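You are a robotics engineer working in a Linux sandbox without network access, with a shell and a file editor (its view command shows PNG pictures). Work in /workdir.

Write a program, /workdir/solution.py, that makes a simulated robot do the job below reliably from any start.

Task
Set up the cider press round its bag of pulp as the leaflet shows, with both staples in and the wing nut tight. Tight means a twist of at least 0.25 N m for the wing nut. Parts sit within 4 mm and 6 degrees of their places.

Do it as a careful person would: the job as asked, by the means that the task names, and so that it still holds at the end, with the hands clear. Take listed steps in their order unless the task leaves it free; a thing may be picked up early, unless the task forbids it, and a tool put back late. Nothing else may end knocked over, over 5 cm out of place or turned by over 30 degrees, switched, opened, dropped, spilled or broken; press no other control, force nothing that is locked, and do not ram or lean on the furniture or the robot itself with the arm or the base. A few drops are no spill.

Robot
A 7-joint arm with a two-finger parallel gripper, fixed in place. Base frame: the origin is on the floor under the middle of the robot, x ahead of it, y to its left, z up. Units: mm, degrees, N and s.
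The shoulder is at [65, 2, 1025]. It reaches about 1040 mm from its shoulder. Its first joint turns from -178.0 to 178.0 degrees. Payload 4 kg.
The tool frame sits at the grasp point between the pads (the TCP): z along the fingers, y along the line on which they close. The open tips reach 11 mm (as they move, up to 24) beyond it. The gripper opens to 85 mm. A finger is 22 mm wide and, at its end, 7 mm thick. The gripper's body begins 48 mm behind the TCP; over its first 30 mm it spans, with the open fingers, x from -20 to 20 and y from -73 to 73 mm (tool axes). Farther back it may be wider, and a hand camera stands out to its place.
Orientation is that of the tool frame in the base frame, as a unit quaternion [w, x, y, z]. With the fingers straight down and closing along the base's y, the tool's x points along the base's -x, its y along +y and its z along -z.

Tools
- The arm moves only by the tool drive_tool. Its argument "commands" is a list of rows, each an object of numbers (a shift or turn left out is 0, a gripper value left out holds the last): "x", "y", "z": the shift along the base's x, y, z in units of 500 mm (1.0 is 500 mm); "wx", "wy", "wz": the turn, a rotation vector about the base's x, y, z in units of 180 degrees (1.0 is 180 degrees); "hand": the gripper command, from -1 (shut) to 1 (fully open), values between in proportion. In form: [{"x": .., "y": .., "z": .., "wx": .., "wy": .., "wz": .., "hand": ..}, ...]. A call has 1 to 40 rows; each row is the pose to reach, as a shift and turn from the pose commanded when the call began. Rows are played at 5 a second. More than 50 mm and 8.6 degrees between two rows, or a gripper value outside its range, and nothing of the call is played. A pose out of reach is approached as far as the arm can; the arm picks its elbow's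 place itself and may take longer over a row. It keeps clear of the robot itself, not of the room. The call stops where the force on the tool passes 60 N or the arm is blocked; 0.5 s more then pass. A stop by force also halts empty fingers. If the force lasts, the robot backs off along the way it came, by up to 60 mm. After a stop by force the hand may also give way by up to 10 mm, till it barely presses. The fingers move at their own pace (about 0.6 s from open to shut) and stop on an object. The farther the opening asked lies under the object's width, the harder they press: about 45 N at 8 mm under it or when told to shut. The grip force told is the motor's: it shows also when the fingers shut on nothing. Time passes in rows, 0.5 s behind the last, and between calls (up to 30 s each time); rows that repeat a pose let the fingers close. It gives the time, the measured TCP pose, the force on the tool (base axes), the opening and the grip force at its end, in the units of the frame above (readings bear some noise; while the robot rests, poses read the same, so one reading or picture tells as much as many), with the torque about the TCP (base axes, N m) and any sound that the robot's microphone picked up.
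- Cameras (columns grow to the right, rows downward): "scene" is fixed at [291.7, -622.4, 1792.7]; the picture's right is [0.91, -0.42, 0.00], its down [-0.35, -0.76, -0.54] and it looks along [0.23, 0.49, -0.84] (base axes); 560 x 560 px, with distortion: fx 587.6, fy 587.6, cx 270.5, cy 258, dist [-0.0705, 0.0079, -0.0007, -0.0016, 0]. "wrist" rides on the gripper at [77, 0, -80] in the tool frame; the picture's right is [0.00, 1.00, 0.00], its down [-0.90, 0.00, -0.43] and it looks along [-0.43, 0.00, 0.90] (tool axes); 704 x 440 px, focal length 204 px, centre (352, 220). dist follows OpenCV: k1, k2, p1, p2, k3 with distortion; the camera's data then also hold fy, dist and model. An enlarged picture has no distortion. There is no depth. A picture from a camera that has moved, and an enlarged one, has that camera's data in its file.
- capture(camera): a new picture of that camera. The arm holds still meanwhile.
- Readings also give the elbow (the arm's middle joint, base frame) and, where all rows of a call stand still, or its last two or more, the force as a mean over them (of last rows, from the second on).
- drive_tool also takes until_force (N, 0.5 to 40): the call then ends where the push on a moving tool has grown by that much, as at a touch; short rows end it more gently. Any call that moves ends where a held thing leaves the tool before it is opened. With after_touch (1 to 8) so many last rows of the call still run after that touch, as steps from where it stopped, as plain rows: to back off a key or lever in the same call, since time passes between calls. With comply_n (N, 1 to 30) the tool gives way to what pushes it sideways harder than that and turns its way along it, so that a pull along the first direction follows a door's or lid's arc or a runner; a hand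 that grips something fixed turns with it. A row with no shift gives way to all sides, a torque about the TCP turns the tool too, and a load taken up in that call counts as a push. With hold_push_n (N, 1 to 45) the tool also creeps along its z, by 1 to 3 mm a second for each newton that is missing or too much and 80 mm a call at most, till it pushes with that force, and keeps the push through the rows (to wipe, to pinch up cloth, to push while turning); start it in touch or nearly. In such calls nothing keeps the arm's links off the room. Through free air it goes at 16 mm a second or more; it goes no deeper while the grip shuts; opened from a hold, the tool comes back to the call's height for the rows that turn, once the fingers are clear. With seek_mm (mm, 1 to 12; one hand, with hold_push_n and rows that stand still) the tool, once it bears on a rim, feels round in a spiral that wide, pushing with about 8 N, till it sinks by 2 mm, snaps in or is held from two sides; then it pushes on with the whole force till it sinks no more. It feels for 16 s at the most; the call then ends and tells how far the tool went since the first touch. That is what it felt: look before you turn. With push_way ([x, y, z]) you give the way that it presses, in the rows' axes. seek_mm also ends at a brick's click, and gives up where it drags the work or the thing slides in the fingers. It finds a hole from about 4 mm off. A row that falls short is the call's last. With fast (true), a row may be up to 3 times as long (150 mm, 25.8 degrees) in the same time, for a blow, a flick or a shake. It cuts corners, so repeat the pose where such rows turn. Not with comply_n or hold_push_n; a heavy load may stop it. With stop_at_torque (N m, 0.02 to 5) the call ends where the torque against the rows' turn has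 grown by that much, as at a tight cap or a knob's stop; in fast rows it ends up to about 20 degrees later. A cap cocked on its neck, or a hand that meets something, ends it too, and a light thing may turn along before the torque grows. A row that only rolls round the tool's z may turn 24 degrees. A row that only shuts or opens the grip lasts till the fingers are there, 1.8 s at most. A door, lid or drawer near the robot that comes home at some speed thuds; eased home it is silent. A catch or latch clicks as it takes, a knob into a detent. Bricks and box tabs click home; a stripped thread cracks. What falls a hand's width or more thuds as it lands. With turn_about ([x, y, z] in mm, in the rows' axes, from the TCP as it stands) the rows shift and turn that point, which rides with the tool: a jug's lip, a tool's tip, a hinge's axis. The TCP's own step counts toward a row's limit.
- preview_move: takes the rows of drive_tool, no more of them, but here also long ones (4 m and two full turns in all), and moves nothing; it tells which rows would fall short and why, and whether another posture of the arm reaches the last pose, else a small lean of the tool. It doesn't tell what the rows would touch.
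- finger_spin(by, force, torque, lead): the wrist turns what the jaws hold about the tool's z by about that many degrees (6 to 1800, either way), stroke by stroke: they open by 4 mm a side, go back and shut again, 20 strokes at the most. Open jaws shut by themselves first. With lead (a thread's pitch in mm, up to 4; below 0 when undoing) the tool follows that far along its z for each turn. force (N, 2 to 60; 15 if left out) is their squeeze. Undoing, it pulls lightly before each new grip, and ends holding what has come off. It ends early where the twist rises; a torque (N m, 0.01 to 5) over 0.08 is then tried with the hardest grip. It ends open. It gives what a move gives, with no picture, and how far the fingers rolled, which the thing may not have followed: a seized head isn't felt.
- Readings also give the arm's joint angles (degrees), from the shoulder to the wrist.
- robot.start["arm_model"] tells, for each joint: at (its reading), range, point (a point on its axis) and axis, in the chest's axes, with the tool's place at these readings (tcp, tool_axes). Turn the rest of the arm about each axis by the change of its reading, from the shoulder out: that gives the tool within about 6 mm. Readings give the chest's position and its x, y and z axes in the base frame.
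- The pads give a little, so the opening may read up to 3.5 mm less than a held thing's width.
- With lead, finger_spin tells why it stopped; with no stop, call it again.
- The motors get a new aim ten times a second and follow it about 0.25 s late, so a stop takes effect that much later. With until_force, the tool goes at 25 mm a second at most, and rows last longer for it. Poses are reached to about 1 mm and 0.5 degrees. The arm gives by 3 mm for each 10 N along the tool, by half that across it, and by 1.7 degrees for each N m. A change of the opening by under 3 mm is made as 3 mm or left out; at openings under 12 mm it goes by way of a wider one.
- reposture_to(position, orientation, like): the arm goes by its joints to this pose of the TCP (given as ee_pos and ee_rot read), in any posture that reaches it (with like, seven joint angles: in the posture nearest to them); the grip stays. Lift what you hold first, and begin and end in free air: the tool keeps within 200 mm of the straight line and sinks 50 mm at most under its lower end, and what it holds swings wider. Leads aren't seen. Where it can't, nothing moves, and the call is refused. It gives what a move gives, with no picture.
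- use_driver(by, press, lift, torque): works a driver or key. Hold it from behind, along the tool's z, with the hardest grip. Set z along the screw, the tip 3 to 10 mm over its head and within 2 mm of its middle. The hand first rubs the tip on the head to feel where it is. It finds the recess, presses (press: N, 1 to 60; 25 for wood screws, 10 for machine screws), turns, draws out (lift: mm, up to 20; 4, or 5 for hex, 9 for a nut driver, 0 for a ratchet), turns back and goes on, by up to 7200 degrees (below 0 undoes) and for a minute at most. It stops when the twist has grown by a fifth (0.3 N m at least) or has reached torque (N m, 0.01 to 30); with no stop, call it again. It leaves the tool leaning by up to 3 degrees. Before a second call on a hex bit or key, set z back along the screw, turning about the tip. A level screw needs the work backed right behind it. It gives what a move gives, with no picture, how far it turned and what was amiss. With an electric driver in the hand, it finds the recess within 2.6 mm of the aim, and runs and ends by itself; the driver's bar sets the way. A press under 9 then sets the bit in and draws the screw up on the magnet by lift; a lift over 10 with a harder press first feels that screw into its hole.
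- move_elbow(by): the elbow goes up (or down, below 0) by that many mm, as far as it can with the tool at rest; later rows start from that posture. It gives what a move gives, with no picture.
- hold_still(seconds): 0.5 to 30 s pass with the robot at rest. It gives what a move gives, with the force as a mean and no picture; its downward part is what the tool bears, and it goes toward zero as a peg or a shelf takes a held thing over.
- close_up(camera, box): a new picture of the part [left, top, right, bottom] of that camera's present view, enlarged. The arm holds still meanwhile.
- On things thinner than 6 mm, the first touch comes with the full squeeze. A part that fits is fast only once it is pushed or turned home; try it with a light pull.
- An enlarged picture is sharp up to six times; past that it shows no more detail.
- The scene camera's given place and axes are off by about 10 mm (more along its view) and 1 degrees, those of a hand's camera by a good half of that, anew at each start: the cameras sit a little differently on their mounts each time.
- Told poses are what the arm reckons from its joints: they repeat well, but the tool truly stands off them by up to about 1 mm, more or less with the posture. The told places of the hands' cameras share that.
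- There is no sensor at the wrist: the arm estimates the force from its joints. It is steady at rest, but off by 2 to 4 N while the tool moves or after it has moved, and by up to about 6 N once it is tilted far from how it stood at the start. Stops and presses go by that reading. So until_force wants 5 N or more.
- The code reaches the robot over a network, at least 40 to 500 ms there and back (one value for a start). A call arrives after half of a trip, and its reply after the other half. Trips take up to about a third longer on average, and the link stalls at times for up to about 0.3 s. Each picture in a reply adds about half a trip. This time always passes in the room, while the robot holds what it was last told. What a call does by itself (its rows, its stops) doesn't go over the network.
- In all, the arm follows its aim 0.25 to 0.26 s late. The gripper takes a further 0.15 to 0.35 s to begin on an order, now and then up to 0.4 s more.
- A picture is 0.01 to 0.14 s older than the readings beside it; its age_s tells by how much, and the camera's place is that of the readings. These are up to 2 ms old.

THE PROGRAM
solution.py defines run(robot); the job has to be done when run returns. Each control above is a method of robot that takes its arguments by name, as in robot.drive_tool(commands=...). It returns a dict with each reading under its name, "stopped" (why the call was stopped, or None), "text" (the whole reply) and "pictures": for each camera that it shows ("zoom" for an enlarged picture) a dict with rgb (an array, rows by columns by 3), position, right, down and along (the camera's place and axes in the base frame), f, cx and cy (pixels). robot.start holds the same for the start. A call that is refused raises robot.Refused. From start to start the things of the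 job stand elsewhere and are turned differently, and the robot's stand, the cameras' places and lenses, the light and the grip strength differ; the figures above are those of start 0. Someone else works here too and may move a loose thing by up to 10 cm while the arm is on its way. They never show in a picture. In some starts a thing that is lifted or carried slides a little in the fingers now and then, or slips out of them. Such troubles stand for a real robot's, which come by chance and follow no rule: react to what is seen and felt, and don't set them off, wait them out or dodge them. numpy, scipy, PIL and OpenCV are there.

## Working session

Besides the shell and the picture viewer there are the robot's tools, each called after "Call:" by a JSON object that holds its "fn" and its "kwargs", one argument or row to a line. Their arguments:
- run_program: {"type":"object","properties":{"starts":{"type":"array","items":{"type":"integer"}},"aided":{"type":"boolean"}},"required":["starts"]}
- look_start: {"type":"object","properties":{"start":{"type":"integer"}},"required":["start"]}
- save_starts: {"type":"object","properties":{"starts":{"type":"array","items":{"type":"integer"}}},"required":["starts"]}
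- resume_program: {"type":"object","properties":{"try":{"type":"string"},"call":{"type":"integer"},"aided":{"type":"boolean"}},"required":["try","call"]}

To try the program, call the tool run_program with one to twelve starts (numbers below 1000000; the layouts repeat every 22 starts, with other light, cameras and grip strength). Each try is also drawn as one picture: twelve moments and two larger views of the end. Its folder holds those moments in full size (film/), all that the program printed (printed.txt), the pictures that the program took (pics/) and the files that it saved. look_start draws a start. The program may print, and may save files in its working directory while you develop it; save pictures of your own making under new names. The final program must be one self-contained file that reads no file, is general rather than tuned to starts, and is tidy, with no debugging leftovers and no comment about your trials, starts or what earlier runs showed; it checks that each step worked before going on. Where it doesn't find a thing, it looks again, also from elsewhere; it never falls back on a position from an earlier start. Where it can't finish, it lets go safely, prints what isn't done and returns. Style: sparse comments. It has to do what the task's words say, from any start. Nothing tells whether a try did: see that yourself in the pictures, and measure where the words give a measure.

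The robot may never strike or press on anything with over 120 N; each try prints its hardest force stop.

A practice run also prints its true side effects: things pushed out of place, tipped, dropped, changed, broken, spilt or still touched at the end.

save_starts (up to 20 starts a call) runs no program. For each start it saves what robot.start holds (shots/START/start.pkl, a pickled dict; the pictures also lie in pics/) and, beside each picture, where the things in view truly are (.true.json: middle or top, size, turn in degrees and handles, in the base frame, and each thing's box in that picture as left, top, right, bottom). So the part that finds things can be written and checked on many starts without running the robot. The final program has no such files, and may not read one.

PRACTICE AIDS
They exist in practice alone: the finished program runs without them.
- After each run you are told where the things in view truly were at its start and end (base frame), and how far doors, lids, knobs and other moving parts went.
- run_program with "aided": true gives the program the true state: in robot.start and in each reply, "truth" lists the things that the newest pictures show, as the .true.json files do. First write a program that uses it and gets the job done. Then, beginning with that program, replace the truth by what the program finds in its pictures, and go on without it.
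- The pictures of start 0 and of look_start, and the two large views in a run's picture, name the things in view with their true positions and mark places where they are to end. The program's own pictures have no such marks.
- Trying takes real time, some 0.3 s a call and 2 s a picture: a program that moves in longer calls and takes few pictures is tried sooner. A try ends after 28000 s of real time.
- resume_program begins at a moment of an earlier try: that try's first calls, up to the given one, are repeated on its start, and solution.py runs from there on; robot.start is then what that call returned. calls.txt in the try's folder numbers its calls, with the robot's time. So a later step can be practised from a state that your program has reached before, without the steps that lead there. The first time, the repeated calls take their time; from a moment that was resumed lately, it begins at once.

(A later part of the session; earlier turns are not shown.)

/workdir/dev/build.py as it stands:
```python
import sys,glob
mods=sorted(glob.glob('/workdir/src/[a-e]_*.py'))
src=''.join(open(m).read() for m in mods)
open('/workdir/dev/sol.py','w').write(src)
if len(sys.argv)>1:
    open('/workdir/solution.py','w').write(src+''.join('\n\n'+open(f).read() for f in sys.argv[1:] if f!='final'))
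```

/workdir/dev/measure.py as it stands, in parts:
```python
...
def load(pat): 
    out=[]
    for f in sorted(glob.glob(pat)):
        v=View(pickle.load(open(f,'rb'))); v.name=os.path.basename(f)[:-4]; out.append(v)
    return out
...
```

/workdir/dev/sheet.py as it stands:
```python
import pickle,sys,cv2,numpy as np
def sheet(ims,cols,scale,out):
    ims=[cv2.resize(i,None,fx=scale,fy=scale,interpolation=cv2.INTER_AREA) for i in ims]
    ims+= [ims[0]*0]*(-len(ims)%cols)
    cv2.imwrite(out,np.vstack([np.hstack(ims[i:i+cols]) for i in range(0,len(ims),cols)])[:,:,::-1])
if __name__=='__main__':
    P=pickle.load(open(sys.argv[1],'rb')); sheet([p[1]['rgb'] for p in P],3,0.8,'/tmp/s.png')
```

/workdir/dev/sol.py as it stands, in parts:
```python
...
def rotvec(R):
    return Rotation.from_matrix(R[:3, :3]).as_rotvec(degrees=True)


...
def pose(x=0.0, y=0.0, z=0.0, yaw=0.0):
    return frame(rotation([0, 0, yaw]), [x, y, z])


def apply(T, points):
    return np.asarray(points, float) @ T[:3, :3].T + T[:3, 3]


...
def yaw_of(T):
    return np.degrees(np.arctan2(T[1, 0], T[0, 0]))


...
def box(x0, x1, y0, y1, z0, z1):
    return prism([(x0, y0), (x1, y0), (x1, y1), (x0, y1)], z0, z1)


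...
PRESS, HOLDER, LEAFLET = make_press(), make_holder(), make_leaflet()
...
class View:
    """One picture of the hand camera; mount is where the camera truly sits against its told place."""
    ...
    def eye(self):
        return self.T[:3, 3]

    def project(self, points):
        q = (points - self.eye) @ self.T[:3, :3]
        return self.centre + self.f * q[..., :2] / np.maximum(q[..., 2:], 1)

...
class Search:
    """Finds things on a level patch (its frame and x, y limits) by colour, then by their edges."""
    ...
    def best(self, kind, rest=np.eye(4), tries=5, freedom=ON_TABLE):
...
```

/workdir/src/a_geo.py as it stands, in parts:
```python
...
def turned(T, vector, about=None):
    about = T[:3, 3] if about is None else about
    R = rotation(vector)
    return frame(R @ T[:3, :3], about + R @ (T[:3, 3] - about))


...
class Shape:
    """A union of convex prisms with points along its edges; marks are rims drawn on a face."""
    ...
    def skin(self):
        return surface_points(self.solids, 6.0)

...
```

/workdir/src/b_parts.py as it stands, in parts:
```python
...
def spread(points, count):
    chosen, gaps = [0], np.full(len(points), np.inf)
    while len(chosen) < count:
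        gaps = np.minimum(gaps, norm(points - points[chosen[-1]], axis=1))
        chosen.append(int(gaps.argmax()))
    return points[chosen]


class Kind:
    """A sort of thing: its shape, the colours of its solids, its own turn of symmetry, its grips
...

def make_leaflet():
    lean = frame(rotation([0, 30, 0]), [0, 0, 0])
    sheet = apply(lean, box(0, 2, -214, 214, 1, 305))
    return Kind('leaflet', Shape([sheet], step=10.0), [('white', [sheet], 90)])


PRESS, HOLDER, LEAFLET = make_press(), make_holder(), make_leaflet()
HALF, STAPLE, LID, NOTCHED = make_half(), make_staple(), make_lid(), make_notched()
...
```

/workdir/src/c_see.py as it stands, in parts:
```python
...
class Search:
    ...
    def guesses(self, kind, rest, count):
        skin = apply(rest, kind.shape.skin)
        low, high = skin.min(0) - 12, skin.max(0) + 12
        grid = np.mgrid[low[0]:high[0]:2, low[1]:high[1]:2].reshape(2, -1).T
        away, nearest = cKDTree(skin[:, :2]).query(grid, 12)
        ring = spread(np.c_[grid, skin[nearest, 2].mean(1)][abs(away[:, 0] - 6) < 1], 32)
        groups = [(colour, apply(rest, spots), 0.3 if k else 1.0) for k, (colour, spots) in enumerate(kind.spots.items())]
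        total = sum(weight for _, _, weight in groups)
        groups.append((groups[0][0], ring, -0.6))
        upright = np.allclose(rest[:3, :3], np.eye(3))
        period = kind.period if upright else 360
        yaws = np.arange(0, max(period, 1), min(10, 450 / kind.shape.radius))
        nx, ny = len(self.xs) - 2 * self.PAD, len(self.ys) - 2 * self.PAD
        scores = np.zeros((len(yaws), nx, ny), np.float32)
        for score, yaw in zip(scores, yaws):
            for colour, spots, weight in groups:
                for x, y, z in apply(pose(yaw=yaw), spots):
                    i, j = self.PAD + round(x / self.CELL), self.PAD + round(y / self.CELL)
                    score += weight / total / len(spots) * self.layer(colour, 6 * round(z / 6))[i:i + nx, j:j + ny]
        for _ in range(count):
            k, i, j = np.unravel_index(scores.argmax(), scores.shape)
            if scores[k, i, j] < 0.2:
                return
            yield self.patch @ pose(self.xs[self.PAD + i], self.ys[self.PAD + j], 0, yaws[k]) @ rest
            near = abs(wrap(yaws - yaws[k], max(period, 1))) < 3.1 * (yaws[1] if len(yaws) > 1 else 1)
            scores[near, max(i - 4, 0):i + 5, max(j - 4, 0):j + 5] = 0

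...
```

View /tmp/s.png

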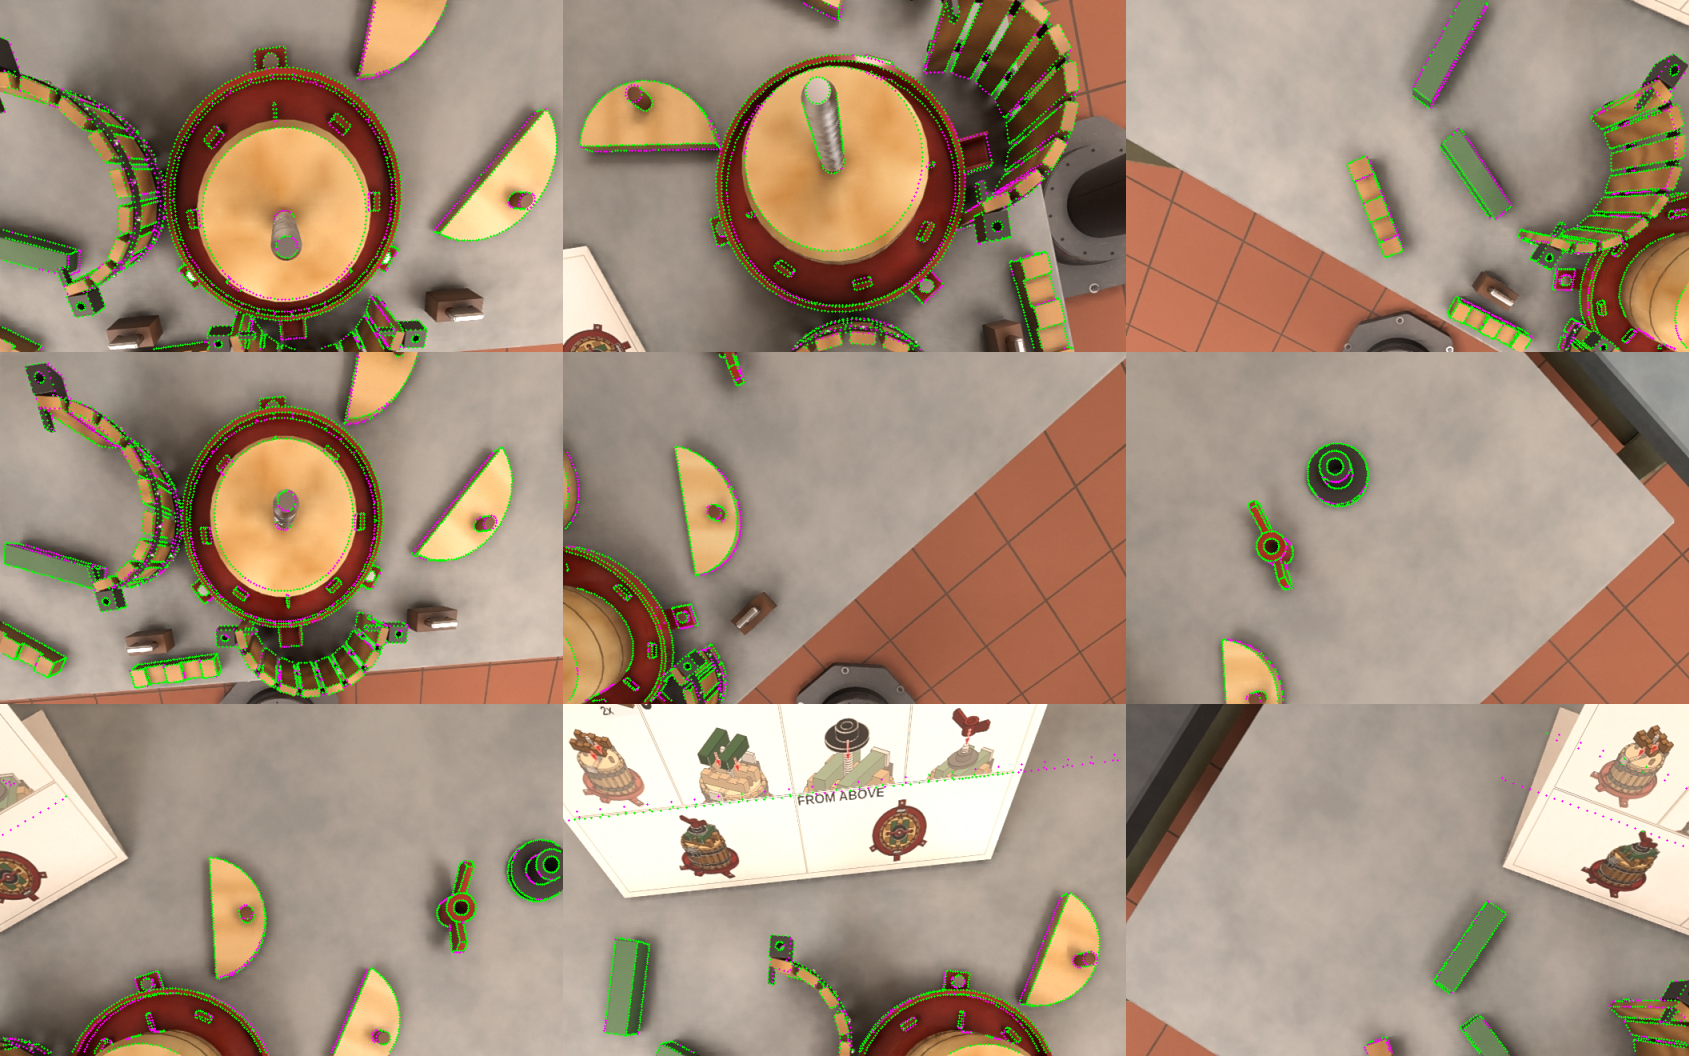

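```bash
cd /workdir/dev; cat > t_leaf.py <<'E'
from sol import *
from t_surv import overlay
import pickle,sys,time
np.set_printoptions(suppress=True,precision=2,linewidth=160)
ims=[]
for s in range(22):
    d=pickle.load(open(f'../shots/{s}/start.pkl','rb')); v=View(d['pictures']['wrist'],85,np.eye(4)); sc=d['pictures']['scene']
    c=sc['position']+sc['along']*(740-sc['position'][2])/sc['along'][2]
    az=np.degrees(np.arctan2(c[1],c[0]-60))
    t=time.time(); q,p=Search([v],pose(60,0,740,az),(550,1000,-600,600),[]).best(LEAFLET)
    print(s,round(q,2),p and (p.middle,round(yaw_of(p.T),1)),round(time.time()-t,1))
    im=v.rgb.copy()
    if p: cv2.polylines(im,[cv2.convexHull(v.project(apply(p.T,LEAFLET.shape.corners)).astype(np.int32))],True,(0,0,255),2)
    ims.append(im[160:])
from sheet import sheet
sheet(ims,4,.55,'/tmp/s.png')
E
python3 t_leaf.py
```

```text
0 0.5 (array([951.77, 150.87, 872.  ]), np.float64(162.8)) 1.2
1 0.45 (array([897.09, 138.16, 872.  ]), np.float64(82.8)) 1.0
2 0.43 (array([1035.29,   50.18,  872.  ]), np.float64(98.1)) 1.1
3 0.41 (array([894.91,  47.7 , 872.  ]), np.float64(92.4)) 1.0
4 0.33 (array([752.27, 203.09, 872.  ]), np.float64(-154.0)) 1.0
5 0.28 (array([749.91, 194.69, 872.  ]), np.float64(-98.6)) 1.1
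6 0.5 (array([942.3 , 168.47, 872.  ]), np.float64(169.7)) 1.1
7 0.28 (array([720.84, 288.85, 872.  ]), np.float64(-158.5)) 1.1
8 0.33 (array([844.39, 171.2 , 872.  ]), np.float64(-178.9)) 1.1
9 0.17 (array([742.73, 287.06, 872.  ]), np.float64(-178.1)) 1.1
10 0.19 (array([801.08, 155.62, 872.  ]), np.float64(163.7)) 1.0
11 0.46 (array([824.03, 244.37, 872.  ]), np.float64(152.8)) 1.1
12 0.45 (array([1020.56,  -83.76,  872.  ]), np.float64(83.1)) 1.0
13 0.28 (array([746.35, 122.54, 872.  ]), np.float64(-176.3)) 1.1
14 0.57 (array([383.28, 816.4 , 872.  ]), np.float64(45.4)) 1.0
15 0.34 (array([838.44, 104.8 , 872.  ]), np.float64(116.7)) 1.1
16 0.29 (array([880.97, 153.82, 872.  ]), np.float64(104.1)) 1.1
17 0.35 (array([923.23,  52.43, 872.  ]), np.float64(90.0)) 1.2
18 0.54 (array([746.98, 127.51, 872.  ]), np.float64(-170.4)) 1.1
19 0.38 (array([910.93,  63.68, 872.  ]), np.float64(89.2)) 1.1
20 0.47 (array([973.56,  33.05, 872.  ]), np.float64(77.9)) 1.1
21 0.49 (array([951.27, 205.88, 872.  ]), np.float64(79.9)) 1.2
```

View /tmp/s.png

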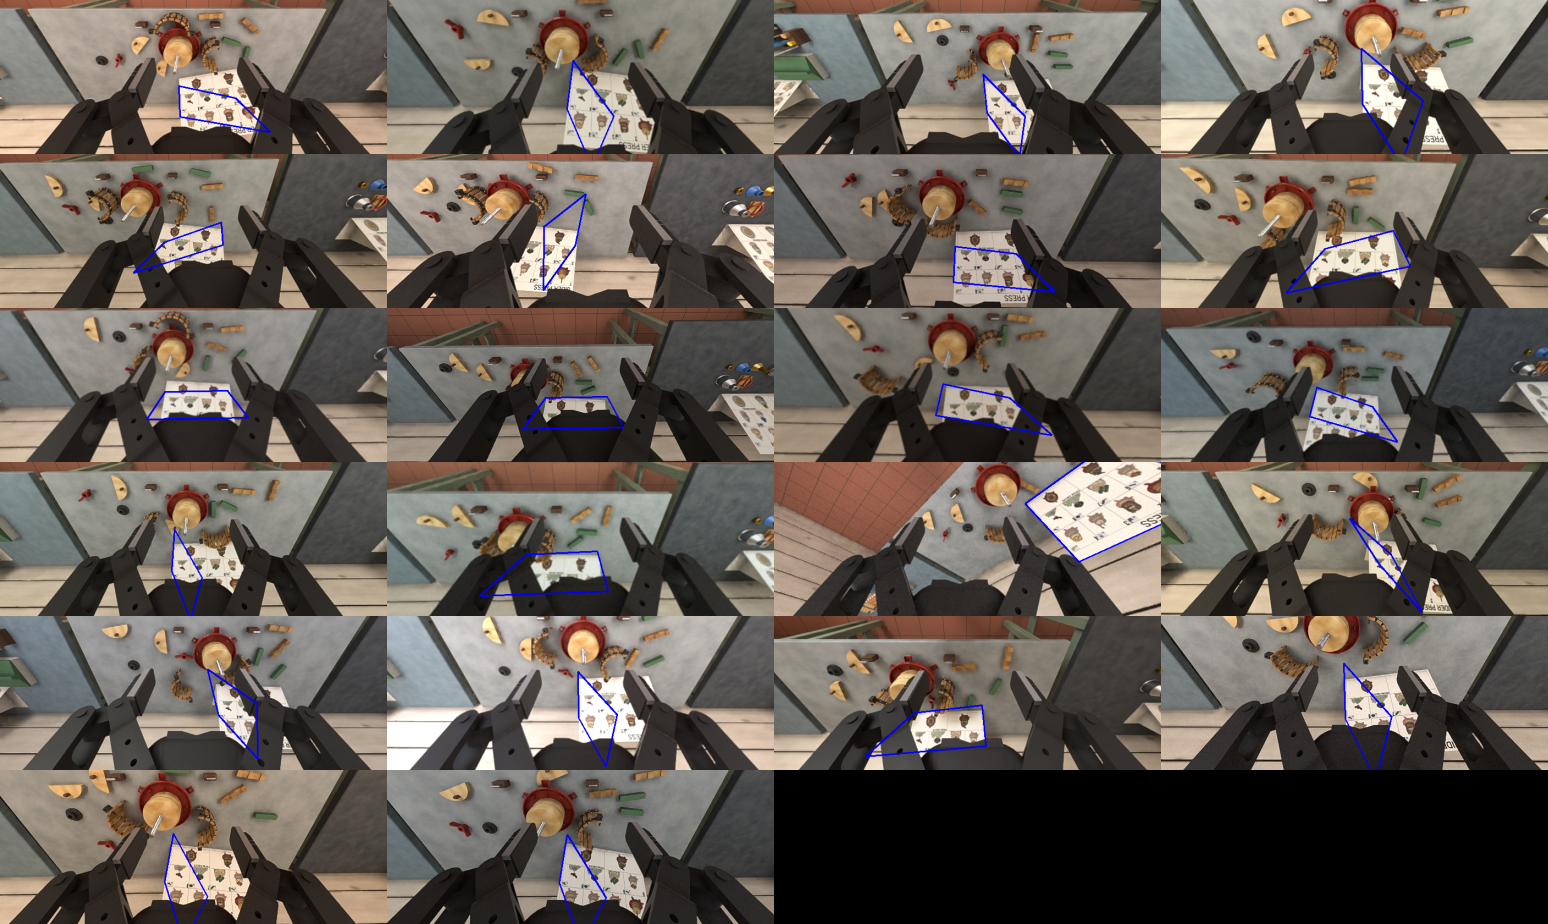

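```bash
cd /workdir; python3 - <<'E'
s=open('src/b_parts.py').read()
old=s[s.index("def make_leaflet"):s.index("PRESS, HOLDER, LEAFLET =")]
s=s.replace(old,'''def make_leaflet():
    sheet, foot = (apply(turned(np.eye(4), [0, 30, 0]), box(0, 1, -214, 214, 1, top)) for top in (305, 40))
    return Kind('leaflet', Shape([sheet], step=6.0), [('white', [foot], 50)])


''')
open('src/b_parts.py','w').write(s)
s=open('src/c_see.py').read()
s=s.replace('''        ring = spread(np.c_[grid, skin[nearest, 2].mean(1)][abs(away[:, 0] - 6) < 1], 32)
''','''        ring = np.c_[grid, skin[nearest, 2].mean(1)][abs(away[:, 0] - 6) < 1]
        ring = spread(ring[ring[:, 2] < 80], 32)
''')
s=s.replace('''        nx, ny = len(self.xs)''','''        if kind is LEAFLET:
            yaws = np.arange(-50, 50, 2.0)
        nx, ny = len(self.xs)''')
s=s.replace("< 3.1 * (yaws[1] if len(yaws) > 1 else 1)","< 3.1 * step").replace('''        yaws = np.arange(0, max(period, 1), min(10, 450 / kind.shape.radius))
        if kind is LEAFLET:
            yaws = np.arange(-50, 50, 2.0)
''','''        step = min(10, 450 / kind.shape.radius)
        yaws = np.arange(-50, 50, step) if kind is LEAFLET else np.arange(0, max(period, 1), step)
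''')
open('src/c_see.py','w').write(s)
E
cd dev; python3 build.py; python3 t_surv.py 009_start2 009_start0 | grep -A1 leaf
```

```text
leaflet         0.65 [956.91 159.92 873.31] [0. 0. 0.] 0.0 1.0
half lid        0.74 [ 474.21 -318.12  758.07] [ 0.21 -1.12  1.07] 0.4 0.7
--
leaflet         0.60 [908.58 150.6  872.77] [0. 0. 0.] 0.0 0.9
half lid        0.68 [ 609.35 -273.9   757.54] [1.35 1.1  0.54] -0.4 0.7
```

```bash
cd /workdir/dev; python3 - <<'E'
from sol import *
import pickle
np.set_printoptions(suppress=True,precision=2,linewidth=160)
for d in ('009_start0','009_start2'):
    P=pickle.load(open(f'../runs/{d}/pics.pkl','rb'))
    for p in P:
        v=View(p[1],p[2],np.eye(4)); D=inv(p[3])@v.tool; print(p[0],D[:3,3],rotvec(D),p[1].get('age_s'), p[3][:3,3], p[1]['position'])
E
```

```text
first [ 0.9  -0.11  0.47] [-0.05 -0.02  0.04] 0.056 [ 559.9   -3.7 1120. ] [ 614.4   -4.1 1217.4]
pads [ 0.88 -0.19  0.28] [-0.05 -0.01  0.02] 0.024 [ 559.9   -3.7 1120. ] [ 614.3   -4.  1217.6]
cal [ 0.06  1.14 -0.24] [-0.11 -0.11  0.08] 0.044 [ 607.8 -178.1 1028.6] [ 599.4 -133.3 1130.4]
cal [ 1.17 -0.6  -0.1 ] [-0.05  0.07 -0.01] 0.041 [ 569.8  -46.9 1058.7] [ 647.6  -53.4 1139.3]
cal [-0.18 -0.74 -0.1 ] [ 0.05  0.03 -0.04] 0.05 [ 631.    76.9 1028. ] [ 614.5   33.9 1129.3]
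survey [1.06 0.19 0.1 ] [-0.05 -0.03  0.04] 0.055 [ 467.7  242.  1092.3] [ 526.9  276.7 1180.8]
survey [ 0.79 -0.51  0.15] [-0.11 -0.01 -0.07] 0.05 [ 512.3  -41.  1091.3] [ 581.5  -46.4 1178.9]
survey [ 0.64 -0.79  0.29] [-0.05 -0.03 -0.04] 0.025 [ 416.5 -312.9 1092.1] [ 469.  -357.6 1179.8]
survey [ 0.59 -0.83  0.56] [ 0.02  0.14 -0.04] 0.038 [ 496.9 -409.9 1053.5] [ 525.6 -435.4 1158. ]
survey [ 0.7  -0.12  0.58] [-0.09  0.1   0.07] 0.053 [ 632.8 -177.4 1053.3] [ 669.2 -188.4 1158. ]
survey [1.55 0.21 0.22] [-0.05  0.02 -0.03] 0.037 [ 654.3   71.  1052.1] [ 693.7   75.5 1157.1]
survey [0.6  0.87 0.38] [-0.06 -0.07  0.03] 0.055 [ 563.3  324.6 1054.1] [ 595.6  344.6 1158.9]
first [-0.07  0.89  0.08] [ 0.04 -0.05 -0.06] 0.089 [ 558.4   39.7 1120. ] [ 611.8   43.2 1217.5]
pads [-0.07  0.89  0.08] [ 0.04 -0.05 -0.05] 0.08 [ 558.4   39.7 1120. ] [ 611.8   43.2 1217.5]
cal [-0.68 -0.24 -0.36] [ 0.02  0.04 -0.07] 0.084 [ 628.3 -131.  1030.7] [ 615.4  -87.9 1132.3]
cal [-0.47  1.37  0.23] [-0.03  0.06 -0.1 ] 0.092 [ 578.3   -2.1 1061.2] [ 654.9   -3.6 1141.3]
cal [0.98 0.29 0.35] [ 0.02  0.04 -0.1 ] 0.106 [ 629.3  125.1 1030.1] [ 615.3   80.7 1131.7]
survey [-0.75  0.91 -0.11] [0.08 0.05 0.  ] 0.078 [ 450.3  280.3 1092.7] [ 505.5  319.1 1180.7]
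survey [0.14 0.94 0.09] [-0.04  0.07 -0.18] 0.085 [ 520.4   -2.7 1092. ] [ 588.5   -3.8 1180.1]
survey [ 0.32  0.48 -0.29] [-0.03  0.11 -0.07] 0.106 [ 448.4 -284.3 1090.7] [ 503.5 -325.  1179. ]
survey [0.61 0.62 0.02] [-0.   -0.   -0.14] 0.08 [ 534.7 -374.6 1053.5] [ 564.  -399.1 1158.5]
survey [ 0.37  0.78 -0.04] [ 0.08  0.05 -0.05] 0.081 [ 651.8 -128.8 1053.6] [ 688.4 -137.3 1158.7]
survey [0.13 1.06 0.11] [ 0.11  0.03 -0.  ] 0.085 [ 652.6  123.  1052.5] [ 689.5  130.2 1157.3]
survey [-0.36  1.22 -0.01] [ 0.02  0.06 -0.01] 0.106 [ 538.8  370.9 1053.3] [ 569.   392.5 1158. ]
```

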